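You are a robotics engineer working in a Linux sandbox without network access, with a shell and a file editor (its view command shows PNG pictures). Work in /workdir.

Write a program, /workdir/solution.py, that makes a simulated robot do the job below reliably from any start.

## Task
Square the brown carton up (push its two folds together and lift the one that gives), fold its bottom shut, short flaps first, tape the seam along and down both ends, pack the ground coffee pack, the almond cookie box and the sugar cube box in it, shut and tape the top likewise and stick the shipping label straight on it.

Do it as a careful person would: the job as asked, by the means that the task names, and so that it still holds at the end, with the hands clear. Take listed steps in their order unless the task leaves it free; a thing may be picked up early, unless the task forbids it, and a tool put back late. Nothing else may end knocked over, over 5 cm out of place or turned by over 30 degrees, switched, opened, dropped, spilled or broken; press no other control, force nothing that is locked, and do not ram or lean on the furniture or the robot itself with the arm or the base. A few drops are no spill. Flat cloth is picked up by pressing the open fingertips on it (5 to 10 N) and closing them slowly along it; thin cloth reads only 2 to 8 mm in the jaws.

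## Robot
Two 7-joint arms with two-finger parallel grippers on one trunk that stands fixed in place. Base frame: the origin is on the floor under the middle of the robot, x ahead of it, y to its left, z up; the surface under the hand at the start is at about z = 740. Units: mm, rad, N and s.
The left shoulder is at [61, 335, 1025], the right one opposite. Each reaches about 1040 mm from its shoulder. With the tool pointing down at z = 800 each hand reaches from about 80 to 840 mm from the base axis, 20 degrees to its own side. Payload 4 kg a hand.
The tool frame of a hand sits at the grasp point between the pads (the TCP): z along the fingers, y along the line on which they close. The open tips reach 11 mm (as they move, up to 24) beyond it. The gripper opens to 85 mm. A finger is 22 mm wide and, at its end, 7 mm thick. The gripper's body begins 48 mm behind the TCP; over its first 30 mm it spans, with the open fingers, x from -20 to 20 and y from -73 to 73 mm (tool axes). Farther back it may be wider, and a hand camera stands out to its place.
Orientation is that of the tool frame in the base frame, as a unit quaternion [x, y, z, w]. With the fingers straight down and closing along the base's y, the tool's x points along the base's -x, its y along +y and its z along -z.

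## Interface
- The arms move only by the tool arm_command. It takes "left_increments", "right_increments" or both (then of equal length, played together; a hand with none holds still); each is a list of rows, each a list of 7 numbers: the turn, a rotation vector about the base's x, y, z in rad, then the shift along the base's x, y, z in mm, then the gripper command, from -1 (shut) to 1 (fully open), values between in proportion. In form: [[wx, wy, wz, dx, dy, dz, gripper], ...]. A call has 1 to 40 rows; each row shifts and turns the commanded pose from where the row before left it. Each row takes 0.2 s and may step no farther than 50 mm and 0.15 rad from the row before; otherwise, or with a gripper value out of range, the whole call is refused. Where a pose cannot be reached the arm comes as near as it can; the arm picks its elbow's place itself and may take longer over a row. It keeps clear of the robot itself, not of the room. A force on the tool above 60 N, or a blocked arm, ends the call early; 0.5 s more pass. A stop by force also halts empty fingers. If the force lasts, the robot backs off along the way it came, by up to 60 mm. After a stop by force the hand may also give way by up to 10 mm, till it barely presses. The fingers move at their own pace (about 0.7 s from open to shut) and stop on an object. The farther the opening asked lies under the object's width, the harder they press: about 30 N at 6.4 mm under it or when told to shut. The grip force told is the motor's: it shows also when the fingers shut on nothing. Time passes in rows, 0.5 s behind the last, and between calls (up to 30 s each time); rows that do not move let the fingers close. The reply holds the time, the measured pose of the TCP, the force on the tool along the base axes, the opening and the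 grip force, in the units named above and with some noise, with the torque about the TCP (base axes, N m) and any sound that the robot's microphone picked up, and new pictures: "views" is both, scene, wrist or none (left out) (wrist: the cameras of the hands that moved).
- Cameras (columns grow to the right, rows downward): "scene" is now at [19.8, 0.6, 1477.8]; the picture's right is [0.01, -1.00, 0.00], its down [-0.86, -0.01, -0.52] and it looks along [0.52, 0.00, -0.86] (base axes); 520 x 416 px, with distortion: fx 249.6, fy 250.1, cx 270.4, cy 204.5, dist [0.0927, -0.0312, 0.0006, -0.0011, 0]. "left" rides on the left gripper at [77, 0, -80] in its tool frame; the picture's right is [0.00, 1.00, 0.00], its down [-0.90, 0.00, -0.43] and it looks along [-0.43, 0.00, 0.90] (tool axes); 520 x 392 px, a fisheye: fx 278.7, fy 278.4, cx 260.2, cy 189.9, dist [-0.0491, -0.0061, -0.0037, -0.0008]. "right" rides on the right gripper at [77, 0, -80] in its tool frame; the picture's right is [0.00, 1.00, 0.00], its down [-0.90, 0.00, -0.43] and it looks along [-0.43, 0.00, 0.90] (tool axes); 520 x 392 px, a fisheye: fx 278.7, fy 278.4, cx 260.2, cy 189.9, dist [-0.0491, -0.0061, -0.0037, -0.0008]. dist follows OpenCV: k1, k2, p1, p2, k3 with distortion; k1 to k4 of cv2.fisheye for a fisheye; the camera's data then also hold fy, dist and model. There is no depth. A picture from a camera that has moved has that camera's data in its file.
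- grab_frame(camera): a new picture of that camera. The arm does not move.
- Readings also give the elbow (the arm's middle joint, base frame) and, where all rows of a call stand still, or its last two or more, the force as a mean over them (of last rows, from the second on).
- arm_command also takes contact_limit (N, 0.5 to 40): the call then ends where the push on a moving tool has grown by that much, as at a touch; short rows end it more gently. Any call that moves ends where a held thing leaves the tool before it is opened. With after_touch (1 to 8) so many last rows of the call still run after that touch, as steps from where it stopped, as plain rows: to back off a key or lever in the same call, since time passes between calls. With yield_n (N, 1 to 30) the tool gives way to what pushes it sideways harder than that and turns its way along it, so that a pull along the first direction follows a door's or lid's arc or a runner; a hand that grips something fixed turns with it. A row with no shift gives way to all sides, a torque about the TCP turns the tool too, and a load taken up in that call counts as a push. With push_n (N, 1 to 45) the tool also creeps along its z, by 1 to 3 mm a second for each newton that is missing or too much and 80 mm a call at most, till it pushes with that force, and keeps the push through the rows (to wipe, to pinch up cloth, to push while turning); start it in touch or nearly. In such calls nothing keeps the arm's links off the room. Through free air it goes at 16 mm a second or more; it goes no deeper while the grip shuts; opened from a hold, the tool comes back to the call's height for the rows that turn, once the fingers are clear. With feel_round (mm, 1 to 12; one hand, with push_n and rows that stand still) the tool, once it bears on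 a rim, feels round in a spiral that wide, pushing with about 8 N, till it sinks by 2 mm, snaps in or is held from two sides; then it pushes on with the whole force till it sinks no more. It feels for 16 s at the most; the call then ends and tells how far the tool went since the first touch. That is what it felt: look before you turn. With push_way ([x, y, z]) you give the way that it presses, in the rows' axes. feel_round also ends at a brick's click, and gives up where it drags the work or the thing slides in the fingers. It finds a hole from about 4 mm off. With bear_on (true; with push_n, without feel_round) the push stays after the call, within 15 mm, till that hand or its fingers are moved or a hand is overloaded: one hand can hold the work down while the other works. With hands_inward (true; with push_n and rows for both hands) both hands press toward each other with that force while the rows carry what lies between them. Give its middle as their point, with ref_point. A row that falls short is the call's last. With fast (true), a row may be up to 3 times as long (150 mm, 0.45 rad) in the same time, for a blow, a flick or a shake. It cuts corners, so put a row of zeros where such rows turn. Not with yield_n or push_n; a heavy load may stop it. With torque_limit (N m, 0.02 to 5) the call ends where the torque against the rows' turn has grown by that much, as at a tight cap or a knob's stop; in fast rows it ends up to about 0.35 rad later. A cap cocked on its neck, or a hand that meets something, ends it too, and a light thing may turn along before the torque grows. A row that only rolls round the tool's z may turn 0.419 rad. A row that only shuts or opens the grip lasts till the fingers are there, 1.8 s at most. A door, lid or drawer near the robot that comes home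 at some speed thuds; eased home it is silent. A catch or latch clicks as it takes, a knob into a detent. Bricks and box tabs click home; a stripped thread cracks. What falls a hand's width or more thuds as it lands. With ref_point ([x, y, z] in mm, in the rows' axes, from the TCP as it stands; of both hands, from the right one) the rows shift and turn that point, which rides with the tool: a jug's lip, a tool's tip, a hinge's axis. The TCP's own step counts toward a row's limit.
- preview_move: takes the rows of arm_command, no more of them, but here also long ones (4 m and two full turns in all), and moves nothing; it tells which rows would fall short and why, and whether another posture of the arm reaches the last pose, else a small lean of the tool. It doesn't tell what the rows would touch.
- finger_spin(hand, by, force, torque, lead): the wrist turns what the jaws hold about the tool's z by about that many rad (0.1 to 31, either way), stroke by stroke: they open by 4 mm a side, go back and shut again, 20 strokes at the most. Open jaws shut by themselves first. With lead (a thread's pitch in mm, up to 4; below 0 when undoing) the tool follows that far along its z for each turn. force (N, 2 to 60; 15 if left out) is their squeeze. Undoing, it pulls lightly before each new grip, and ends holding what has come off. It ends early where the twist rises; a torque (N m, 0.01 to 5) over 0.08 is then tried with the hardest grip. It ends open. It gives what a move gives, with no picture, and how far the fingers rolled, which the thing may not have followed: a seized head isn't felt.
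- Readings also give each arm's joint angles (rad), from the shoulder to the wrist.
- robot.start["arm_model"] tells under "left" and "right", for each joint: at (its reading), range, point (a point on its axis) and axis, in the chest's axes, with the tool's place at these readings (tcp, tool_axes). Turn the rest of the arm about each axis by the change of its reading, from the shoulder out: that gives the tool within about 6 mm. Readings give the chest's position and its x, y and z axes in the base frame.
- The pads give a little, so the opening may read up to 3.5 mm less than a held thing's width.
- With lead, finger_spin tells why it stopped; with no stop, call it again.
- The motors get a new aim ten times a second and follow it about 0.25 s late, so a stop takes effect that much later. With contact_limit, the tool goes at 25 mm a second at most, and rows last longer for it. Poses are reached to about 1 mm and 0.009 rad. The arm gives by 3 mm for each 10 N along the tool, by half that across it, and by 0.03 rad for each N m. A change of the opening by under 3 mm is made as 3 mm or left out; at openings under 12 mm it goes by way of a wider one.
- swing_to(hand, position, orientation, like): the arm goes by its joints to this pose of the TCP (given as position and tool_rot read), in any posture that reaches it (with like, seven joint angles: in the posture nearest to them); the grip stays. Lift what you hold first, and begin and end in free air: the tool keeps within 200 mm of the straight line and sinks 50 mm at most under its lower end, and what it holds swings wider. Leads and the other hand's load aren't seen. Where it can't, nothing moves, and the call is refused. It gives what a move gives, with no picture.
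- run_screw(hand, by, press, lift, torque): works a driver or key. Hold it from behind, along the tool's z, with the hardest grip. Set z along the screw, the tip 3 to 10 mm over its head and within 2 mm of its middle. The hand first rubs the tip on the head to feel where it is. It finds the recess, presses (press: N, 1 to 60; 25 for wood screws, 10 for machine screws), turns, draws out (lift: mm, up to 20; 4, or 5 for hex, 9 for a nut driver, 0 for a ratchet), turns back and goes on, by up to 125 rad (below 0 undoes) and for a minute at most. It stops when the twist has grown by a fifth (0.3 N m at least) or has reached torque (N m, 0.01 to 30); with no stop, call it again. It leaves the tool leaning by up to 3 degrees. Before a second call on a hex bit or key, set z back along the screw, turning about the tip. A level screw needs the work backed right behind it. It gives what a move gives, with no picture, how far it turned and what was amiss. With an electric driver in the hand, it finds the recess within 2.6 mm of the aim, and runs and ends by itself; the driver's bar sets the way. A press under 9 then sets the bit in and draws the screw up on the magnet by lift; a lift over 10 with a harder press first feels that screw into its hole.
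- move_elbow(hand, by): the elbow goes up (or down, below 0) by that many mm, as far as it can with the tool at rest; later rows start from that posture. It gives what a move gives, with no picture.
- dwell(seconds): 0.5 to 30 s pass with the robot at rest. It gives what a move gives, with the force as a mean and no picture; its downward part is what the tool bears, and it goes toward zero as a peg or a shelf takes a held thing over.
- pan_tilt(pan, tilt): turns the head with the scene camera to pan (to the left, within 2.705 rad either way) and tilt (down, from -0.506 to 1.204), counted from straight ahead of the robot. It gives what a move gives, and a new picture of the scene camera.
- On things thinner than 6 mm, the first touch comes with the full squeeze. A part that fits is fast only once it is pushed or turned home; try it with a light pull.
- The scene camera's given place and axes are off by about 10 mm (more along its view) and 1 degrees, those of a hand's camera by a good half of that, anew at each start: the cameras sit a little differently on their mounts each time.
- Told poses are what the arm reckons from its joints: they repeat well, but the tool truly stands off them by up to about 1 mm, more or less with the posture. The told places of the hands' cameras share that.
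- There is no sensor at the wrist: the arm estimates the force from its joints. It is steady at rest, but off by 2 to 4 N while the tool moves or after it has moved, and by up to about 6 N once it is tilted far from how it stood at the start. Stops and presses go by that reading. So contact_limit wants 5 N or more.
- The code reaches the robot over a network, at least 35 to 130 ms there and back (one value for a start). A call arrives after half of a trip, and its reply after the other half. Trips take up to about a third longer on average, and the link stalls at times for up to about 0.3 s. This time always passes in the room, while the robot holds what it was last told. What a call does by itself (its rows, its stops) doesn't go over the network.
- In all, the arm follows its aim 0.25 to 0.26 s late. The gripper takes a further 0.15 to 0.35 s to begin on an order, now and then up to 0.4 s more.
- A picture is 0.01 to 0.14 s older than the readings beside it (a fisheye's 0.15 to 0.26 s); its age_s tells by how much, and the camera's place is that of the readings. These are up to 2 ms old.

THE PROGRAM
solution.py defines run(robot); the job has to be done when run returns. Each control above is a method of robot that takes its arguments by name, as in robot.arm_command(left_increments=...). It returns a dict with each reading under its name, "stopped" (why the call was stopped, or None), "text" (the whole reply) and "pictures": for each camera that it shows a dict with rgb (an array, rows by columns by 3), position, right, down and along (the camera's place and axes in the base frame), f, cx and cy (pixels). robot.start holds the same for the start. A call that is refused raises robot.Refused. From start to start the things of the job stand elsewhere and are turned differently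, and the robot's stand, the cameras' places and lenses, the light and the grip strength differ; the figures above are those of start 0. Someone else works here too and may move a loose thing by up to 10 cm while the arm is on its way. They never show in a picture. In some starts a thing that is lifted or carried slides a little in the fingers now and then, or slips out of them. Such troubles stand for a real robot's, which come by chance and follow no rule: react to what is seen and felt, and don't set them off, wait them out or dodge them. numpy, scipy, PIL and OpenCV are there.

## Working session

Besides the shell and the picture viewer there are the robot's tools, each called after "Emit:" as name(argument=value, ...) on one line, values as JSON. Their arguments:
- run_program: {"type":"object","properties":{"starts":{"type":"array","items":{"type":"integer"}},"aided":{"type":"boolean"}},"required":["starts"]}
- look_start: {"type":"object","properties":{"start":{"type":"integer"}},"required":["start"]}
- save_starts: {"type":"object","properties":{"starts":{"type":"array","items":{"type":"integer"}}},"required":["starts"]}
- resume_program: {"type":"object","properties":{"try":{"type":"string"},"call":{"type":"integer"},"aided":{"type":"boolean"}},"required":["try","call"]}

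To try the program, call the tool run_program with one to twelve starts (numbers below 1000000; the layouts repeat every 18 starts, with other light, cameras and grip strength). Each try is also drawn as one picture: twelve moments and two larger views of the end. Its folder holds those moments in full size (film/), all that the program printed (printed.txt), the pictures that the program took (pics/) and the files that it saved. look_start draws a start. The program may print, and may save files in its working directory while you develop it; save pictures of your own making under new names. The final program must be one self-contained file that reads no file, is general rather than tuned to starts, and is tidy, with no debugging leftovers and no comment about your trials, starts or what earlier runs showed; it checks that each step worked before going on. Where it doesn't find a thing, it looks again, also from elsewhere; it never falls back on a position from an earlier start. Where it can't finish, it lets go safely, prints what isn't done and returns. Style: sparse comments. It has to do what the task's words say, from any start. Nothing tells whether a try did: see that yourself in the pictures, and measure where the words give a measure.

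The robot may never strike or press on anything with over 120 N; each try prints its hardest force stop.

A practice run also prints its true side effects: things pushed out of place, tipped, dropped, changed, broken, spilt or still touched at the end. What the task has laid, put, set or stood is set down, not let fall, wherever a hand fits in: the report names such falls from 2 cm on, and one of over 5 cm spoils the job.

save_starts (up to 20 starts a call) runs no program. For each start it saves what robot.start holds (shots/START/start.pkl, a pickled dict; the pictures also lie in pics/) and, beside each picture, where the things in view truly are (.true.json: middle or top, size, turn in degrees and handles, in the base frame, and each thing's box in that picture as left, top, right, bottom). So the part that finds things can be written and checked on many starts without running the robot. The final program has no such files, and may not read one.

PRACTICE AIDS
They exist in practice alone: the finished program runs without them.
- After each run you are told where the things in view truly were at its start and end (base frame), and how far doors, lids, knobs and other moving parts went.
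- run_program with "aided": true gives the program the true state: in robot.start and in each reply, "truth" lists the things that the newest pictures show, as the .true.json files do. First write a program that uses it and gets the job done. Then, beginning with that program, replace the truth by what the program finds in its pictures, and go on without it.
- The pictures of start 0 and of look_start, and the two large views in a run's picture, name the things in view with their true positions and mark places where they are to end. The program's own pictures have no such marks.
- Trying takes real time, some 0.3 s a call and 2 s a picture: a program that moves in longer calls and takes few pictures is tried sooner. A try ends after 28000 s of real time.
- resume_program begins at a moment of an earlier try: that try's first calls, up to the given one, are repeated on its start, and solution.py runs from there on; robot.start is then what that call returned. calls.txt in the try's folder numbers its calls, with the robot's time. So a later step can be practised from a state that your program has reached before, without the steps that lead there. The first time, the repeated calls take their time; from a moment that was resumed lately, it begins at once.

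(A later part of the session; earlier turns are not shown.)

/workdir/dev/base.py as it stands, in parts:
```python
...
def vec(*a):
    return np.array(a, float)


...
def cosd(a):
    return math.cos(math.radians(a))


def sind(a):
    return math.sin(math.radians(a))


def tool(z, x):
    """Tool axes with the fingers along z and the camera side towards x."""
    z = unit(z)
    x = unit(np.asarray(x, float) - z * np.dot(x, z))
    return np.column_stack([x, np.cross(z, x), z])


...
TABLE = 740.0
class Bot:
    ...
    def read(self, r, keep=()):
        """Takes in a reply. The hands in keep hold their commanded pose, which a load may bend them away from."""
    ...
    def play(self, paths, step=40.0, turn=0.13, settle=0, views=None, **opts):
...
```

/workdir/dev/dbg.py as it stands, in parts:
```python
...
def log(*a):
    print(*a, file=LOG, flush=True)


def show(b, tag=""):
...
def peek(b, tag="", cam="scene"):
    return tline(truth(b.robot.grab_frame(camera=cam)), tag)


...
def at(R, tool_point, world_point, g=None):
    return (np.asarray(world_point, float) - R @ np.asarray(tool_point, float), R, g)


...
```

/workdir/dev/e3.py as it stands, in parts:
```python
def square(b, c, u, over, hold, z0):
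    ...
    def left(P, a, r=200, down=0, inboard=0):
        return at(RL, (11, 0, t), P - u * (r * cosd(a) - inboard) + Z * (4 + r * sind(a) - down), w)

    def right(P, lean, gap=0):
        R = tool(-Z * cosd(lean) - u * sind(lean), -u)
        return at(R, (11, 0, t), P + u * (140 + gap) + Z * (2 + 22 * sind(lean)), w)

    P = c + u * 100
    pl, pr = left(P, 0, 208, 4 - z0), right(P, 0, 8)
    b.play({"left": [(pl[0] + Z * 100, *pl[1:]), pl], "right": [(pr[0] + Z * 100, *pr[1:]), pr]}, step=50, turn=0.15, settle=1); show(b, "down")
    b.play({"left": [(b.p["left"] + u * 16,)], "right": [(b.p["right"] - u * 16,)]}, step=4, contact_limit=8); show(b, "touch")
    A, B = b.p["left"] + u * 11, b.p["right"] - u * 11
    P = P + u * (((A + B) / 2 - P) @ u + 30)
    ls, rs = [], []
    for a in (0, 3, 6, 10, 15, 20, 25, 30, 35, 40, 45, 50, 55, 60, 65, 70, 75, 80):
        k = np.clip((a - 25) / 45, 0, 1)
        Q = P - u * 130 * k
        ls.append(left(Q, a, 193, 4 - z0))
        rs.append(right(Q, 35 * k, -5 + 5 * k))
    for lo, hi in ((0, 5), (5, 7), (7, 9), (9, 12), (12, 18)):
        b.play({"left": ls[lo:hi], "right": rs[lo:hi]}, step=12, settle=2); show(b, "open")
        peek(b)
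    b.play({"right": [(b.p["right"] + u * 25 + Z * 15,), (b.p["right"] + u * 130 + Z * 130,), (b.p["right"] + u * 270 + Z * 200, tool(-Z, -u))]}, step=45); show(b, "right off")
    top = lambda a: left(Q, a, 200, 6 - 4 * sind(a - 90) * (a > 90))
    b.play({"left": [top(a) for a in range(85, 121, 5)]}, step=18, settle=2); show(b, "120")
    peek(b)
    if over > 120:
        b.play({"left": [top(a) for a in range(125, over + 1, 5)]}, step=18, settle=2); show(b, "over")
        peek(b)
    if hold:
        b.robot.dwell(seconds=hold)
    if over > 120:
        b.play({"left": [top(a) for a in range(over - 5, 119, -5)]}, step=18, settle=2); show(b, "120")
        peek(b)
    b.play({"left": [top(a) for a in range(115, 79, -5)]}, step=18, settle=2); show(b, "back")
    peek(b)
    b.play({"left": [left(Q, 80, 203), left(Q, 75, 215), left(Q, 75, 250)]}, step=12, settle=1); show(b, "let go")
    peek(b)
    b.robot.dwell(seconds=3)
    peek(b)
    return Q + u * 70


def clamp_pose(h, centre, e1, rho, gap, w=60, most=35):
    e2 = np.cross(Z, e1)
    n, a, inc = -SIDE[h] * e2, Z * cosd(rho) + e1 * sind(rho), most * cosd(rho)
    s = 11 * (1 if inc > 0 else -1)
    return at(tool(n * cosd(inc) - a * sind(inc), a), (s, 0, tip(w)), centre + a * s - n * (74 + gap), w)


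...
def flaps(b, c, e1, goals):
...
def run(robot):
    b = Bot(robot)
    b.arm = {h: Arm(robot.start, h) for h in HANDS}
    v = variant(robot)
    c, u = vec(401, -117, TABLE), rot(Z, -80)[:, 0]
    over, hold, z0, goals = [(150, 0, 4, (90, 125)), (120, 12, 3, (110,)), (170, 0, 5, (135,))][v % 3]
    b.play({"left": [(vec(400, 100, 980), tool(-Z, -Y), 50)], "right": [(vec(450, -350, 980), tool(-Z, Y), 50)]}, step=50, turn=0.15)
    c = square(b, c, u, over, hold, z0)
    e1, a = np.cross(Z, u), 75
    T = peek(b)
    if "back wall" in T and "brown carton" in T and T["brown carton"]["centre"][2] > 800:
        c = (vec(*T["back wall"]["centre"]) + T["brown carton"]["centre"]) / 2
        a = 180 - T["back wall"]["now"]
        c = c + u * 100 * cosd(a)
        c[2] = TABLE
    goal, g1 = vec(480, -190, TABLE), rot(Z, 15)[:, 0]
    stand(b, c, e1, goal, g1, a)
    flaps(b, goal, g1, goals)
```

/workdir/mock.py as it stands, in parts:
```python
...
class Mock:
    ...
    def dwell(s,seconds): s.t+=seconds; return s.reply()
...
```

Emit:
run_program(starts=[4,22,40], aided=true)

```text
start 4: the program ran to its end; ended at 121 s after 73 calls; force stops 0; side effects: none; picture: runs/014_start4/film.png
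truly, at the start (base frame, mm): brown carton middle [401.0, -117.0, 742.0], turned -80.0 degrees; ground coffee pack middle [268.0, 71.0, 760.0], turned 168.0 degrees; brown carton inside top [357.0, -125.0, 813.0], turned -80.0 degrees; almond cookie box middle [273.0, 234.0, 759.0], turned 123.0 degrees; sugar cube box middle [446.0, 121.0, 755.0], turned -172.0 degrees; shipping label middle [545.0, 132.0, 815.0], turned -78.0 degrees; label feeder middle [575.0, 138.0, 777.0], turned -78.0 degrees; red napkin middle [553.0, 371.0, 748.0], its own corners [[522.0, 498.0, 741.0], [591.0, 316.0, 754.0], [569.0, 418.0, 755.0], [680.0, 365.0, 749.0]], 36% lying open; brown carton back wall middle [426.0, -255.0, 751.0], turned to 178.0 degrees (shut 90.0, open 0.0); brown carton left wall middle [396.0, -87.0, 748.0], turned to 2.0 degrees (shut 90.0, open 0.0); brown carton left top flap middle [477.0, -73.0, 748.0], turned to 0.0 degrees (shut 90.0, open 0.0); brown carton back top flap middle [511.0, -239.0, 751.0], turned to 0.0 degrees (shut 90.0, open 0.0); brown carton front top flap middle [486.0, -102.0, 742.0], turned to 0.0 degrees (shut 90.0, open 0.0); brown carton left bottom flap middle [315.0, -102.0, 748.0], turned to 0.0 degrees (shut 90.0, open 0.0); brown carton back bottom flap middle [341.0, -270.0, 751.0], turned to 0.0 degrees (shut 90.0, open 0.0); brown carton front bottom flap middle [316.0, -132.0, 742.0], turned to 0.0 degrees (shut 90.0, open 0.0)
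truly, at the end (base frame, mm): brown carton middle [387.0, -44.0, 742.0], turned -80.0 degrees; ground coffee pack middle [266.0, 79.0, 760.0], turned 174.0 degrees; brown carton inside top [343.0, -52.0, 813.0], turned -80.0 degrees; almond cookie box middle [273.0, 234.0, 759.0], turned 123.0 degrees; sugar cube box middle [446.0, 121.0, 755.0], turned -172.0 degrees; shipping label middle [545.0, 132.0, 815.0], turned -78.0 degrees; brown carton back top flap middle [493.0, -149.0, 815.0], turned to -0.0 degrees (shut 90.0, open 0.0); brown carton back wall middle [408.0, -164.0, 815.0], turned to 150.3 degrees (shut 90.0, open 0.0); brown carton right top flap middle [496.0, -190.0, 777.0], turned to 0.1 degrees (shut 90.0, open 0.0); brown carton back bottom flap middle [323.0, -179.0, 815.0], turned to 0.0 degrees (shut 90.0, open 0.0); brown carton right wall middle [415.0, -204.0, 777.0], turned to 29.7 degrees (shut 90.0, open 0.0); brown carton left top flap middle [462.0, 9.0, 780.0], turned to 0.1 degrees (shut 90.0, open 0.0); brown carton left wall middle [380.0, -5.0, 780.0], turned to 29.7 degrees (shut 90.0, open 0.0); brown carton front top flap middle [472.0, -30.0, 742.0], turned to -0.0 degrees (shut 90.0, open 0.0); brown carton right bottom flap middle [334.0, -218.0, 777.0], turned to 0.1 degrees (shut 90.0, open 0.0); brown carton left bottom flap middle [299.0, -19.0, 780.0], turned to 0.1 degrees (shut 90.0, open 0.0)
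truly, parts that move: brown carton back wall turns from 90 (shut) to 0 (open) degrees: 178 at the start, 94.4 to 178 on the way, 150.3 at the end; brown carton left wall turns from 90 (shut) to 0 (open) degrees: 2 at the start, 2 to 85.6 on the way, 29.7 at the end; brown carton left top flap turns from 90 (shut) to 0 (open) degrees: 0 at the start, 0 to 0.1 on the way, 0.1 at the end; brown carton back top flap turns from 90 (shut) to 0 (open) degrees: 0 at the start, 0 to 0 on the way, -0 at the end; brown carton front top flap turns from 90 (shut) to 0 (open) degrees: 0 at the start, 0 to 0 on the way, -0 at the end; brown carton left bottom flap turns from 90 (shut) to 0 (open) degrees: 0 at the start, 0 to 0.1 on the way, 0.1 at the end; brown carton back bottom flap turns from 90 (shut) to 0 (open) degrees: 0 at the start, 0 to 0 on the way, 0 at the end; brown carton front bottom flap turns from 90 (shut) to 0 (open) degrees: 0 at the start, 0 to 0 on the way, 0 at the end

start 22: the program ran to its end; ended at 121 s after 62 calls; force stops 0; side effects: none; picture: runs/014_start22/film.png
truly, at the start (base frame, mm): brown carton middle [401.0, -117.0, 742.0], turned -80.0 degrees; ground coffee pack middle [268.0, 71.0, 760.0], turned 168.0 degrees; brown carton inside top [357.0, -125.0, 813.0], turned -80.0 degrees; almond cookie box middle [273.0, 234.0, 759.0], turned 123.0 degrees; sugar cube box middle [446.0, 121.0, 755.0], turned -172.0 degrees; shipping label middle [545.0, 132.0, 815.0], turned -78.0 degrees; label feeder middle [574.0, 138.0, 777.0], turned -78.0 degrees; red napkin middle [552.0, 371.0, 748.0], its own corners [[522.0, 498.0, 741.0], [591.0, 316.0, 754.0], [569.0, 418.0, 755.0], [680.0, 365.0, 749.0]],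 36% lying open; brown carton left wall middle [396.0, -87.0, 748.0], turned to 2.0 degrees (shut 90.0, open 0.0); brown carton left top flap middle [477.0, -73.0, 748.0], turned to 0.0 degrees (shut 90.0, open 0.0); brown carton front top flap middle [486.0, -101.0, 742.0], turned to 0.0 degrees (shut 90.0, open 0.0); brown carton back wall middle [426.0, -254.0, 751.0], turned to 178.0 degrees (shut 90.0, open 0.0); brown carton back top flap middle [511.0, -239.0, 751.0], turned to 0.0 degrees (shut 90.0, open 0.0); brown carton left bottom flap middle [315.0, -102.0, 748.0], turned to 0.0 degrees (shut 90.0, open 0.0); brown carton front bottom flap middle [316.0, -132.0, 742.0], turned to 0.0 degrees (shut 90.0, open 0.0); brown carton back bottom flap middle [341.0, -270.0, 751.0], turned to 0.0 degrees (shut 90.0, open 0.0)
truly, at the end (base frame, mm): brown carton middle [409.0, -136.0, 742.0], turned -80.0 degrees; ground coffee pack middle [268.0, 71.0, 760.0], turned 168.0 degrees; brown carton inside top [365.0, -143.0, 813.0], turned -80.0 degrees; almond cookie box middle [273.0, 234.0, 759.0], turned 123.0 degrees; sugar cube box middle [446.0, 121.0, 755.0], turned -172.0 degrees; shipping label middle [545.0, 132.0, 815.0], turned -78.0 degrees; brown carton back top flap middle [516.0, -250.0, 794.0], turned to 0.0 degrees (shut 90.0, open 0.0); brown carton back wall middle [431.0, -265.0, 794.0], turned to 159.6 degrees (shut 90.0, open 0.0); brown carton left top flap middle [484.0, -87.0, 770.0], turned to 0.2 degrees (shut 90.0, open 0.0); brown carton left wall middle [403.0, -101.0, 770.0], turned to 20.4 degrees (shut 90.0, open 0.0); brown carton back bottom flap middle [346.0, -279.0, 794.0], turned to 0.0 degrees (shut 90.0, open 0.0);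 brown carton front top flap middle [494.0, -121.0, 742.0], turned to 0.0 degrees (shut 90.0, open 0.0); brown carton left bottom flap middle [322.0, -115.0, 770.0], turned to 0.2 degrees (shut 90.0, open 0.0); brown carton right bottom flap middle [356.0, -313.0, 766.0], turned to -0.0 degrees (shut 90.0, open 0.0); red tape gun middle [461.0, -443.0, 769.0], turned 3.0 degrees; brown carton front bottom flap middle [324.0, -150.0, 742.0], turned to 0.1 degrees (shut 90.0, open 0.0)
truly, parts that move: brown carton left wall turns from 90 (shut) to 0 (open) degrees: 2 at the start, 2 to 85 on the way, 20.4 at the end; brown carton left top flap turns from 90 (shut) to 0 (open) degrees: 0 at the start, 0 to 0.2 on the way, 0.2 at the end; brown carton front top flap turns from 90 (shut) to 0 (open) degrees: 0 at the start, -0.1 to 0 on the way, 0 at the end; brown carton back wall turns from 90 (shut) to 0 (open) degrees: 178 at the start, 95 to 178 on the way, 159.6 at the end; brown carton back top flap turns from 90 (shut) to 0 (open) degrees: 0 at the start, 0 to 0 on the way, 0 at the end; brown carton left bottom flap turns from 90 (shut) to 0 (open) degrees: 0 at the start, 0 to 0.2 on the way, 0.2 at the end; brown carton front bottom flap turns from 90 (shut) to 0 (open) degrees: 0 at the start, 0 to 0.1 on the way, 0.1 at the end; brown carton back bottom flap turns from 90 (shut) to 0 (open) degrees: 0 at the start, 0 to 0 on the way, 0 at the end

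start 40: the program ran to its end; ended at 113 s after 65 calls; force stops 0; side effects: none; picture: runs/014_start40/film.png
truly, at the start (base frame, mm): brown carton middle [401.0, -117.0, 742.0], turned -80.0 degrees; ground coffee pack middle [268.0, 71.0, 760.0], turned 168.0 degrees; brown carton inside top [357.0, -125.0, 813.0], turned -80.0 degrees; almond cookie box middle [273.0, 234.0, 759.0], turned 123.0 degrees; sugar cube box middle [446.0, 121.0, 755.0], turned -172.0 degrees; shipping label middle [545.0, 132.0, 815.0], turned -78.0 degrees; brown carton back top flap middle [511.0, -239.0, 751.0], turned to 0.0 degrees (shut 90.0, open 0.0); brown carton back wall middle [426.0, -255.0, 751.0], turned to 178.0 degrees (shut 90.0, open 0.0); label feeder middle [575.0, 138.0, 777.0], turned -78.0 degrees; brown carton back bottom flap middle [341.0, -270.0, 751.0], turned to 0.0 degrees (shut 90.0, open 0.0); brown carton front top flap middle [486.0, -102.0, 742.0], turned to 0.0 degrees (shut 90.0, open 0.0); red tape gun middle [461.0, -443.0, 769.0], turned 3.0 degrees; brown carton left top flap middle [477.0, -73.0, 748.0], turned to 0.0 degrees (shut 90.0, open 0.0); brown carton left wall middle [396.0, -87.0, 748.0], turned to 2.0 degrees (shut 90.0, open 0.0); brown carton front bottom flap middle [316.0, -132.0, 742.0], turned to 0.0 degrees (shut 90.0, open 0.0); brown carton left bottom flap middle [315.0, -102.0, 748.0], turned to 0.0 degrees (shut 90.0, open 0.0)
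truly, at the end (base frame, mm): brown carton middle [408.0, -143.0, 742.0], turned -82.0 degrees; ground coffee pack middle [268.0, 71.0, 760.0], turned 168.0 degrees; brown carton inside top [364.0, -150.0, 813.0], turned -82.0 degrees; almond cookie box middle [273.0, 234.0, 759.0], turned 123.0 degrees; sugar cube box middle [446.0, 121.0, 755.0], turned -172.0 degrees; shipping label middle [545.0, 132.0, 815.0], turned -78.0 degrees; brown carton back top flap middle [513.0, -264.0, 785.0], turned to 0.0 degrees (shut 90.0, open 0.0); brown carton back wall middle [427.0, -276.0, 785.0], turned to 163.8 degrees (shut 90.0, open 0.0); brown carton left top flap middle [484.0, -98.0, 765.0], turned to 0.1 degrees (shut 90.0, open 0.0); brown carton left wall middle [403.0, -110.0, 765.0], turned to 16.2 degrees (shut 90.0, open 0.0); brown carton front top flap middle [493.0, -131.0, 742.0], turned to 0.8 degrees (shut 90.0, open 0.0); brown carton back bottom flap middle [342.0, -289.0, 785.0], turned to 0.1 degrees (shut 90.0, open 0.0); brown carton left bottom flap middle [321.0, -123.0, 765.0], turned to 0.3 degrees (shut 90.0, open 0.0); brown carton right bottom flap middle [351.0, -321.0, 762.0], turned to 0.5 degrees (shut 90.0, open 0.0); red tape gun middle [461.0, -443.0, 769.0], turned 3.0 degrees; brown carton front bottom flap middle [322.0, -156.0, 742.0], turned to 0.1 degrees (shut 90.0, open 0.0)
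truly, parts that move: brown carton back top flap turns from 90 (shut) to 0 (open) degrees: 0 at the start, 0 to 0 on the way, 0 at the end; brown carton back wall turns from 90 (shut) to 0 (open) degrees: 178 at the start, 93.4 to 178 on the way, 163.8 at the end; brown carton back bottom flap turns from 90 (shut) to 0 (open) degrees: 0 at the start, 0 to 0.1 on the way, 0.1 at the end; brown carton front top flap turns from 90 (shut) to 0 (open) degrees: 0 at the start, 0 to 1.2 on the way, 0.8 at the end; brown carton left top flap turns from 90 (shut) to 0 (open) degrees: 0 at the start, 0 to 0.1 on the way, 0.1 at the end; brown carton left wall turns from 90 (shut) to 0 (open) degrees: 2 at the start, 2 to 86.6 on the way, 16.2 at the end; brown carton front bottom flap turns from 90 (shut) to 0 (open) degrees: 0 at the start, 0 to 0.1 on the way, 0.1 at the end; brown carton left bottom flap turns from 90 (shut) to 0 (open) degrees: 0 at the start, 0 to 0.3 on the way, 0.3 at the end
```

```bash
cd /workdir && ./lg 014_start4 1 26; echo; ./lg 014_start22 1 22; echo; ./lg 014_start40 1 26
```

```text
down t=5.0 |l 380,-0,765 F0.2,0.7,0.1 w50 |r 446,-372,763 F0.9,0.4,0.9 w50
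touch t=6.5 STOP:row 4 (right hand): touch |l 382,-8,766 F0.3,1.3,0.0 w50 |r 444,-364,763 F0.8,-0.4,0.3 w50
open t=8.9 |l 383,-13,813 F-0.7,11.9,1.3 w50 |r 445,-366,763 F2.8,-12.6,-1.2 w50
   T  c=402,-120,775 yaw=-80.0 tilt=8 bw=178 lw=2
open t=10.7 |l 385,-22,844 F-2.0,17.1,3.6 w50 |r 445,-369,762 F3.1,-18.1,-4.0 w50
   T  c=404,-126,797 yaw=-80.0 tilt=14 bw=178 lw=2
open t=12.6 |l 383,-7,875 F-3.6,22.5,6.5 w51 |r 442,-348,762 F4.9,-23.0,-7.1 w50
   T  c=401,-109,820 yaw=-80.0 tilt=19 bw=178 lw=2
open t=14.8 |l 383,-8,915 F0.0,6.1,4.7 w50 |r 434,-302,765 F2.2,-8.8,-0.7 w50
   T  c=396,-82,817 yaw=-80.0 tilt=49 bw=126 lw=54
open t=18.3 |l 388,-43,959 F0.5,3.2,9.0 w51 |r 425,-250,765 F1.0,-5.8,-0.9 w50
   T  c=394,-72,841 yaw=-80.0 tilt=78 bw=94 lw=86 rw=86
right off t=21.0 |l 387,-44,954 F0.4,-0.6,-0.2 w50 |r 472,-516,965 F0.5,0.0,0.1 w50
120 t=23.6 |l 411,-175,934 F0.9,-0.5,0.7 w50 |r 473,-516,966 F0.1,0.1,0.0 w50
   T  c=389,-61,742 yaw=-80.0 tilt=0 bw=149 lw=31
over t=25.8 |l 424,-247,863 F0.6,0.8,0.3 w50 |r 473,-516,966 F0.1,0.1,-0.0 w50
   T  c=389,-61,742 yaw=-80.0 tilt=0 bw=149 lw=31
120 t=28.1 |l 411,-175,934 F-0.5,0.5,-0.7 w50 |r 473,-516,966 F0.3,-0.0,-0.2 w50
   T  c=389,-61,742 yaw=-80.0 tilt=0 bw=149 lw=31
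back t=30.7 |l 388,-42,956 F0.8,0.2,0.3 w50 |r 473,-516,966 F0.6,-0.1,0.0 w50
   T  c=389,-61,742 yaw=-80.0 tilt=0 bw=149 lw=31
let go t=32.8 |l 382,-13,1006 F1.1,-0.7,0.5 w50 |r 473,-516,966 F0.5,-0.1,0.0 w50
   T  c=389,-61,742 yaw=-80.0 tilt=0 bw=149 lw=31
   T  c=389,-61,742 yaw=-80.0 tilt=0 bw=149 lw=31
   T  c=389,-61,742 yaw=-80.0 tilt=0 bw=149 lw=31
   ready left -1.00 0.19 [ 0.    0.92  0.    2.45 -1.74  1.61  1.8 ]

down t=5.0 |l 380,-0,764 F0.0,0.1,1.6 w50 |r 446,-372,764 F-0.7,-0.4,2.2 w50
touch t=6.6 STOP:row 4 (right hand): touch |l 382,-8,764 F0.9,0.7,0.3 w50 |r 444,-364,764 F-1.9,-1.0,1.8 w50
open t=9.1 |l 384,-13,813 F-1.2,11.9,0.3 w50 |r 445,-365,762 F-0.7,-12.7,0.3 w50
   T  c=403,-120,775 yaw=-80.0 tilt=9 bw=178 lw=2
open t=11.1 |l 385,-21,844 F-1.6,17.4,4.3 w50 |r 445,-368,761 F0.9,-17.0,-2.3 w50
   T  c=404,-126,797 yaw=-80.0 tilt=14 bw=178 lw=2
open t=13.1 |l 384,-7,875 F-2.6,23.3,7.3 w50 |r 442,-347,762 F3.3,-23.3,-5.8 w50
   T  c=402,-109,820 yaw=-80.0 tilt=19 bw=178 lw=2
open t=16.1 |l 382,-8,915 F-1.2,7.3,6.6 w51 |r 434,-302,765 F1.3,-7.0,0.8 w50
   T  c=397,-81,818 yaw=-80.0 tilt=49 bw=127 lw=53 rw=53
open t=19.7 |l 388,-43,959 F-0.7,2.0,7.9 w51 |r 426,-250,765 F0.7,-8.5,1.5 w51
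   T  c=395,-72,841 yaw=-80.0 tilt=78 bw=95 lw=85 rw=85
right off t=22.4 heard=thud |l 387,-43,953 F-0.9,-0.1,-0.2 w50 |r 474,-516,964 F0.4,-0.1,1.1 w50
      >> heard: thud
120 t=25.1 |l 411,-176,935 F-0.3,-1.4,0.8 w50 |r 473,-516,964 F0.9,-0.2,1.7 w50
   T  c=411,-148,742 yaw=-80.0 tilt=0 bw=149 lw=31
back t=40.5 |l 388,-42,956 F-0.2,-0.2,-0.6 w50 |r 473,-516,964 F0.8,-0.1,1.6 w50
   T  c=411,-148,742 yaw=-80.0 tilt=0 bw=149 lw=31
let go t=42.7 |l 382,-12,1007 F1.5,-0.5,-1.2 w50 |r 473,-516,964 F0.9,-0.2,1.3 w50
   T  c=411,-148,742 yaw=-80.0 tilt=0 bw=149 lw=31
   T  c=411,-148,742 yaw=-80.0 tilt=0 bw=149 lw=31
   T  c=411,-148,742 yaw=-80.0 tilt=0 bw=149 lw=31

down t=5.1 |l 380,-0,766 F0.4,-0.3,0.8 w50 |r 446,-372,763 F-1.0,-1.7,-1.0 w50
touch t=6.7 STOP:row 4 (left hand): touch |l 382,-8,766 F-1.3,1.7,1.1 w50 |r 444,-365,763 F0.5,-2.0,-0.5 w50
open t=9.1 |l 383,-14,814 F-2.4,12.9,1.6 w50 |r 446,-366,763 F1.3,-13.6,-1.9 w50
   T  c=402,-121,775 yaw=-80.0 tilt=8 bw=178 lw=2
open t=11.1 |l 385,-22,846 F-4.1,17.5,3.3 w50 |r 446,-369,762 F2.9,-17.8,-3.9 w50
   T  c=404,-127,797 yaw=-80.0 tilt=14 bw=178 lw=2
open t=13.0 |l 383,-7,876 F-4.4,23.1,6.9 w50 |r 443,-348,763 F4.0,-23.9,-7.4 w50
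   T  c=402,-109,820 yaw=-80.0 tilt=19 bw=178 lw=2
open t=15.3 |l 379,12,916 F-3.3,30.5,12.9 w51 |r 438,-316,763 F4.6,-33.7,-9.5 w50
   T  c=397,-85,849 yaw=-80.0 tilt=25 bw=178 lw=2
open t=18.8 |l 388,-44,959 F0.3,3.0,6.4 w50 |r 426,-248,766 F1.2,-6.1,-1.0 w50
   T  c=394,-73,841 yaw=-79.0 tilt=78 bw=93 lw=87 rw=87
right off t=21.7 heard=thud |l 387,-44,955 F0.6,-0.5,0.9 w50 |r 474,-514,967 F0.4,-0.3,-1.4 w50
      >> heard: thud
120 t=24.3 |l 411,-175,934 F-0.6,-0.2,0.7 w50 |r 474,-514,967 F0.2,-0.7,-0.6 w50
   T  c=408,-144,742 yaw=-82.0 tilt=0 bw=149 lw=31
over t=27.5 |l 429,-271,798 F0.1,-0.1,1.5 w50 |r 474,-514,967 F0.4,-0.8,-0.4 w50
   T  c=408,-143,742 yaw=-82.0 tilt=0 bw=168 lw=12
120 t=30.6 |l 411,-176,934 F-0.3,-0.4,0.3 w50 |r 474,-514,967 F0.3,-0.9,-0.5 w50
   T  c=408,-143,742 yaw=-82.0 tilt=0 bw=164 lw=16
back t=33.3 |l 388,-42,956 F-0.3,0.2,-0.1 w50 |r 474,-514,967 F0.6,-0.9,-0.6 w50
   T  c=408,-143,742 yaw=-82.0 tilt=0 bw=164 lw=16
let go t=35.4 |l 383,-13,1006 F0.1,-0.1,-0.6 w50 |r 474,-514,967 F0.4,-0.8,-0.4 w50
   T  c=408,-143,742 yaw=-82.0 tilt=0 bw=164 lw=16
   T  c=408,-143,742 yaw=-82.0 tilt=0 bw=164 lw=16
   T  c=408,-143,742 yaw=-82.0 tilt=0 bw=164 lw=16
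```

View /workdir/runs/014_start4/film.png

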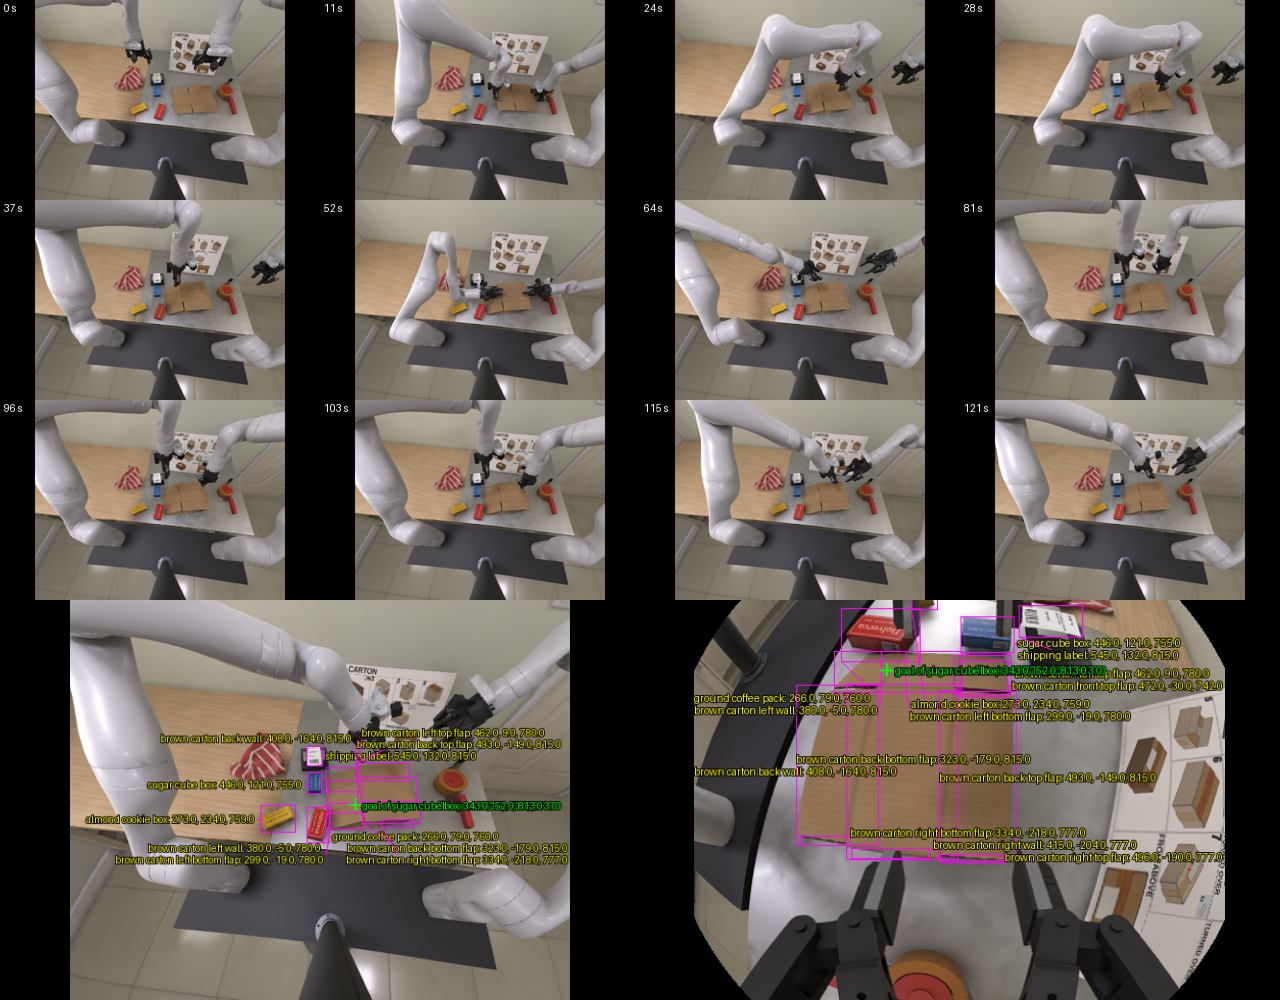

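```bash
cd /workdir && ./lg 013_start4 1 34 135; ls runs/013_start4
```

```text
down t=5.0 |l 380,0,762 F0.1,0.2,1.0 w50 |r 446,-371,764 F0.9,0.5,1.0 w50
touch t=6.6 STOP:row 4 (right hand): touch |l 382,-7,762 F0.2,1.2,0.3 w50 |r 445,-364,764 F1.1,-0.2,-0.2 w50
span 340.18032292563885
open t=9.7 |l 385,-22,846 F-0.3,13.9,2.4 w50 |r 445,-369,761 F2.4,-11.5,-3.4 w50
   T  c=403,-127,801 yaw=-80.0 tilt=15 bw=178 lw=2
open t=12.6 |l 378,-2,920 F-2.5,31.2,14.2 w51 |r 439,-327,763 F3.9,-31.8,-10.6 w50
   T  c=396,-99,854 yaw=-79.0 tilt=27 bw=178 lw=2
open t=15.7 |l 401,-100,962 F-1.5,10.2,15.5 w51 |r 428,-266,771 F4.7,-14.3,3.3 w50
   T  c=405,-116,843 yaw=-81.0 tilt=88 bw=76 lw=104 rw=104
still t=17.1 |l 401,-100,962 F-1.6,10.0,15.6 w51 |r 428,-266,771 F4.6,-14.0,3.4 w50
right off t=18.9 |l 401,-105,962 F0.5,1.6,14.7 w51 |r 445,-367,880 F1.4,0.4,1.0 w50
over t=21.3 STOP:row 10 (left hand): the held thing left the tool; the comma |l 414,-201,924 F0.6,-0.1,0.0 w50 |r 445,-368,880 F1.4,0.6
   T  c=407,-146,826 yaw=99.0 tilt=130 bw=52 lw=128
back t=23.7 |l 399,-106,962 F-0.5,-0.5,3.2 w50 |r 445,-368,879 F1.3,0.6,1.1 w50
   T  c=398,-99,842 yaw=100.0 tilt=99 bw=81 lw=99 rw=99
let go t=25.6 |l 399,-106,1012 F0.7,0.8,1.2 w50 |r 445,-368,880 F1.3,0.5,1.1 w50
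   T  c=388,-40,833 yaw=-80.0 tilt=64 bw=116 lw=64 rw=64
   T  c=388,-40,833 yaw=-80.0 tilt=64 bw=116 lw=64 rw=64
   ready left -1.00 0.10 [-0.36  0.94 -0.3   2.46 -1.63  1.34  1.82]
   ready right 0.55 0.55 None
ready t=35.8 |l 370,58,980 F1.3,1.0,0.6 w60 |r 430,-279,981 F1.7,-1.0,1.0 w60
pre clamp t=37.1 |l 378,9,890 F0.0,0.5,2.0 w60 |r 421,-229,890 F1.1,-1.3,1.4 w60
   T  c=388,-52,829 yaw=-80.0 tilt=59 bw=121 lw=59 rw=59
touch t=39.8 STOP:row 9 (left hand): touch |l 385,-22,889 F0.1,1.3,0.4 w60 |r 417,-201,890 F2.2,-2.6,2.4 w61
gap -0.01944651976180012
still t=41.2 |l 385,-22,890 F0.3,1.5,0.2 w60 |r 417,-202,890 F2.4,-2.6,2.5 w61
clamped t=42.5 |l 385,-23,890 F-1.1,6.4,1.0 w61 |r 416,-198,889 F3.3,-7.7,0.3 w62
still t=43.9 |l 385,-23,890 F-1.1,6.1,1.1 w61 |r 416,-198,889 F3.4,-7.1,0.2 w62
again t=45.3 |l 385,-26,890 F0.1,5.8,0.3 w60 |r 415,-195,890 F2.7,-6.3,0.2 w62
   T  c=390,-64,831 yaw=-80.0 tilt=58 bw=123 lw=57 rw=57
turned t=50.4 |l 504,-92,928 F0.3,2.7,-0.7 w60 |r 548,-261,930 F2.3,-1.5,2.2 w60
   T  c=469,-170,875 yaw=-116.0 tilt=56 bw=136 lw=44 rt=3 rw=44
low t=52.2 |l 503,-90,882 F-0.0,3.2,-0.2 w60 |r 549,-264,882 F1.5,-1.0,4.1 w60
set t=53.8 |l 503,-91,868 F0.9,3.5,-0.9 w60 |r 550,-264,869 F0.6,-1.7,4.6 w61
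calls.txt
film
film.png
log.txt
pics
printed.txt
solution.py
```

```bash
cd /workdir && python3 - <<'E'
s=open('dev/e3.py').read()
a=s.index("    ls, rs = [], []")
b=s.index("def clamp_pose")
new='''    ls, rs = [], []
    for a in (0, 3, 6, 10, 15, 20, 25, 30, 35, 40, 45, 50, 55, 60, 65, 70, 75, 80, 85, 89):
        k = np.clip((a - 25) / 55, 0, 1)
        Q = P - u * 130 * k
        ls.append(left(Q, a, 193, 4 - z0))
        rs.append(right(Q, 46 * k, -5 + 7 * k))
    for lo, hi in ((0, 12), (12, 20)):
        b.play({"left": ls[lo:hi], "right": rs[lo:hi]}, step=18, settle=2); show(b, "open")
        peek(b)
    b.play({"right": [(b.p["right"] + u * 12,), (b.p["right"] + u * 50 + Z * 25,), (b.p["right"] + u * 130 + Z * 130,), (b.p["right"] + u * 270 + Z * 200, tool(-Z, -u))]}, step=45); show(b, "right off")
    peek(b)

    def top(a):
        r = np.interp(a, (90, 110, 140), (194, 203, 202))
        return at(RL, (11, 0, t), Q + u * min(130, 4 - 200 * cosd(a)) + Z * (4 + r * sind(a) + np.interp(a, (110, 180), (0, 5))), w)
    for lo, hi in ((95, 110), (115, 130), (135, over)):
        for _ in range(2):
            r = b.play({"left": [top(a) for a in range(lo, hi + 1, 5)]}, step=18, settle=2); show(b, "over %d" % hi)
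            if not r["stopped"]:
                break
            lo = hi
        peek(b)
    if hold:
        b.robot.dwell(seconds=hold)
    for lo, hi in ((over - 5, 130), (125, 105), (100, 100)):
        b.play({"left": [(top(a)[0] + Z * (12 if a == 100 else 0),) for a in range(lo, hi - 1, -5)]}, step=18, settle=2); show(b, "back %d" % hi)
        peek(b)
    b.play({"left": [(b.p["left"] + Z * 40,)]}, step=20, settle=1); show(b, "let go")
    peek(b)
    b.robot.dwell(seconds=3)
    peek(b)
    return Q + u * 70


'''
s=s[:a]+new+s[b:]
s=s.replace("[(150, 0, 4, (90, 125)), (120, 12, 3, (110,)), (170, 0, 5, (135,))]","[(155, 0, 3, (90, 125)), (140, 12, 3, (110,)), (175, 0, 3, (135,))]")
s=s.replace("    flaps(b, goal, g1, goals)","    flaps(b, goal, g1, goals)\n    away(b)")
s=s.replace('''    goal, g1 = vec(480''','''    else:
        return away(b)
    goal, g1 = vec(480''')
s=s.replace('''        c = c + u * 100 * cosd(a)
        c[2] = TABLE''','''        c = c + u * 100 * cosd(a)
        c[2] = TABLE
        log("tube", c, a)''')
open('dev/e3.py','w').write(s)
open('dev/dbg.py','a').write('''

def away(b):
    b.robot.pan_tilt(pan=2.0, tilt=-0.4)
''')
E
./build.sh dev/base.py dev/cam.py dev/kin.py dev/dbg.py dev/e3.py; cat mock.py | head -60; cat dev/kin.py
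```

```text
488 solution.py
"""Kinematic stand-in for the robot: catches crashes, refused rows and unreachable poses before a real run."""
import sys,pickle,json,numpy as np,importlib.util,os
from scipy.spatial.transform import Rotation as Rot
import dv
class Refused(Exception): pass
class Mock:
    Refused=Refused
    def __init__(s,n):
        s.start=dv.start(n); s.start['truth']=list(dv.things(n).values()); s.t=0; s.n=0; s.pics=0
        s.arm={h:dv.Arm(s.start,h) for h in dv.HANDS}; s.q={h:s.arm[h].at.copy() for h in dv.HANDS}
        s.p={h:np.array(s.start[h+'_position']) for h in dv.HANDS}; s.R={h:Rot.from_quat(s.start[h+'_tool_rot']).as_matrix() for h in dv.HANDS}; s.w={h:85 for h in dv.HANDS}
    def reply(s):
        r=dict(s.start); r['text']=''; r['t']=s.t; s.n+=1
        for h in dv.HANDS:
            r[h+'_position']=list(s.p[h]); r[h+'_tool_rot']=list(Rot.from_matrix(s.R[h]).as_quat()); r[h+'_grip_width']=s.w[h]; r[h+'_joint angles']=list(s.q[h])
        return r
    def arm_command(s,**k):
        n=0; ln=set()
        for h in dv.HANDS:
            rows=k.get(h+'_increments') or []; n=max(n,len(rows)); bad=0; lim=set()
            if rows: ln.add(len(rows))
            for r in rows:
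                a=np.array(r[:3]); d=np.array(r[3:6]); roll=np.linalg.norm(np.cross(a,s.R[h][:,2]))<0.01 and np.linalg.norm(d)<1e-3
                assert np.linalg.norm(d)<=50 and np.linalg.norm(a)<=(0.419 if roll else 0.15) and abs(r[6])<=1,(h,r)
                s.p[h]=s.p[h]+d; s.R[h]=Rot.from_rotvec(a).as_matrix()@s.R[h]; s.w[h]=(r[6]+1)*42.5
                s.q[h],ok=s.arm[h].inverse(s.p[h],s.R[h],s.q[h]); bad+=not ok
                lim|=set(np.nonzero(np.minimum(s.q[h]-s.arm[h].range[:,0],s.arm[h].range[:,1]-s.q[h])<0.03)[0]+1)
            if bad or lim:
                f=sys._getframe()
                while f.f_code.co_name in('arm_command','play','go'): f=f.f_back
                print('  call',s.n+1,f.f_code.co_name,f.f_lineno,h,'UNREACHABLE' if bad else 'limit',[int(x) for x in lim],np.round(s.p[h]),np.round(s.q[h],2))
        assert 1<=n<=40 and len(ln)==1
        s.t+=n*0.2+0.6
        return s.reply()
    def swing_to(s,hand,position,orientation,like=None):
        s.p[hand]=np.array(position); s.R[hand]=Rot.from_quat(orientation).as_matrix(); s.q[hand],ok=s.arm[hand].inverse(s.p[hand],s.R[hand],like); s.t+=2.5
        if not ok: print('  swing UNREACHABLE',hand,np.round(position))
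        return s.reply()
    def grab_frame(s,camera): s.t+=0.1; s.pics+=1; return s.reply()
    def dwell(s,seconds): s.t+=seconds; return s.reply()
    def __getattr__(s,n): return lambda **k: s.reply()
if __name__=='__main__':
    os.chdir('/workdir/tmp')
    for n in map(int,sys.argv[1:]):
        sp=importlib.util.spec_from_file_location('sol','/workdir/solution.py'); m=importlib.util.module_from_spec(sp); sp.loader.exec_module(m)
        r=Mock(n); print('start',n); m.run(r); print('  t=%.0f calls=%d pics=%d'%(r.t,r.n,r.pics))


class Arm:
    """Kinematics of one arm, in the base frame."""

    def __init__(self, start, hand):
        m = start["arm_model"][hand]
        axes, chest = np.array(start["chest axes"], float).T, vec(*start["chest position"])
        self.side = SIDE[hand]
        self.at, self.range = vec(*m["at"]), np.array(m["range"])
        self.point = np.array(m["point"]) @ axes.T + chest
        self.axis = np.array(m["axis"]) @ axes.T
        self.axis /= np.linalg.norm(self.axis, axis=1, keepdims=True)
        self.tcp = axes @ m["tcp"] + chest
        self.R = Rot.from_matrix(axes @ np.array(m["tool_axes"]).T).as_matrix()
        self.K = np.array([np.cross(np.eye(3), a) for a in self.axis])
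        self.KK = self.K @ self.K

    def forward(self, q):
        d = (q - self.at)[:, None, None]
        turns = np.eye(3) + np.sin(d) * self.K + (1 - np.cos(d)) * self.KK
        R, t, points, axes = np.eye(3), np.zeros(3), np.zeros((7, 3)), np.zeros((7, 3))
        for i in range(7):
            points[i], axes[i] = R @ self.point[i] + t, R @ self.axis[i]
            R = R @ turns[i]
            t = points[i] - R @ self.point[i]
        return R @ self.tcp + t, R @ self.R, points, axes

    def inverse(self, p, R, q, rounds=40, fixed=None):
        q = np.array(q, float)
        for _ in range(rounds):
            tcp, Rq, points, axes = self.forward(q)
            e = np.concatenate([(p - tcp) / 300, turn_between(Rq, R)])
            if e @ e < 2e-5:
                return q, True
            J = np.vstack([np.cross(axes, tcp - points).T / 300, axes.T])
            if fixed is not None:
                J[:, fixed] = 0
            dq = J.T @ np.linalg.solve(J @ J.T + 1e-3 * np.eye(6), e)
            q = np.clip(q + dq * min(1, 0.4 / max(np.abs(dq).max(), 1e-9)), self.range[:, 0], self.range[:, 1])
        return q, False

    def ease(self, q):
        """How far a posture is from the joints' ends, a straight wrist, the table and the other arm."""
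        elbow = self.forward(q)[2][3]
        room = np.minimum(q - self.range[:, 0], self.range[:, 1] - q) * [1, 1, 1, 3, 1, 2, 1]
        return min(room.min(), 0.25 + 0.6 * abs(q[5]), (self.side * elbow[1] - 110) / 200, (elbow[2] - 900) / 250)

    def follow(self, q, poses, floor=-1.0):
        """The least ease along a path that starts in posture q."""
        p, R = self.forward(q)[:2]
        worst = 9.0
        for p1, R1, *_ in poses:
            a = turn_between(R, R1)
            n = int(max(np.linalg.norm(p1 - p) / 90, np.linalg.norm(a) / 0.3)) + 1
            for k in range(1, n + 1):
                q, ok = self.inverse(p + (p1 - p) * k / n, Rot.from_rotvec(a * k / n).as_matrix() @ R, q, 8)
                worst = min(worst, self.ease(q)) if ok else -1.0
                if worst <= floor:
                    return worst
            p, R = p1, R1
        return worst

    def postures(self, p, R):
        """Postures that reach a pose, for several places of the elbow and both ways of the wrist."""
        out = []
        for q3 in (-0.6, -0.3, -0.9, 0.0, -1.2, 0.3):
            for q5, q7 in ((0, 0), (0, 2), (0, -2), (-1.8, 0), (1.8, 0), (-1.8, 2), (-1.8, -2)):
                q, ok = self.inverse(p, R, [-0.1, 0.7, q3, 1.7, q5, 1.1, q7], 25, fixed=2)
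                if ok:
                    other = q.copy()
                    other[[4, 6]] -= math.pi * np.sign(q[[4, 6]])
                    other[5] *= -1
                    out += [q, other]
                    break
        return out

    def best(self, poses):
        """The ease and the first posture of the easiest way along a path; a wrist bent the usual way is preferred."""
        top, choice = -1.0, None
        for q in self.postures(*poses[0][:2]):
            toll = 0.15 * (q[5] < 0)
            score = min(self.follow(q, poses, top + toll), 0.6) - toll
            if score > top:
                top, choice = score, q
        return top, choice
```

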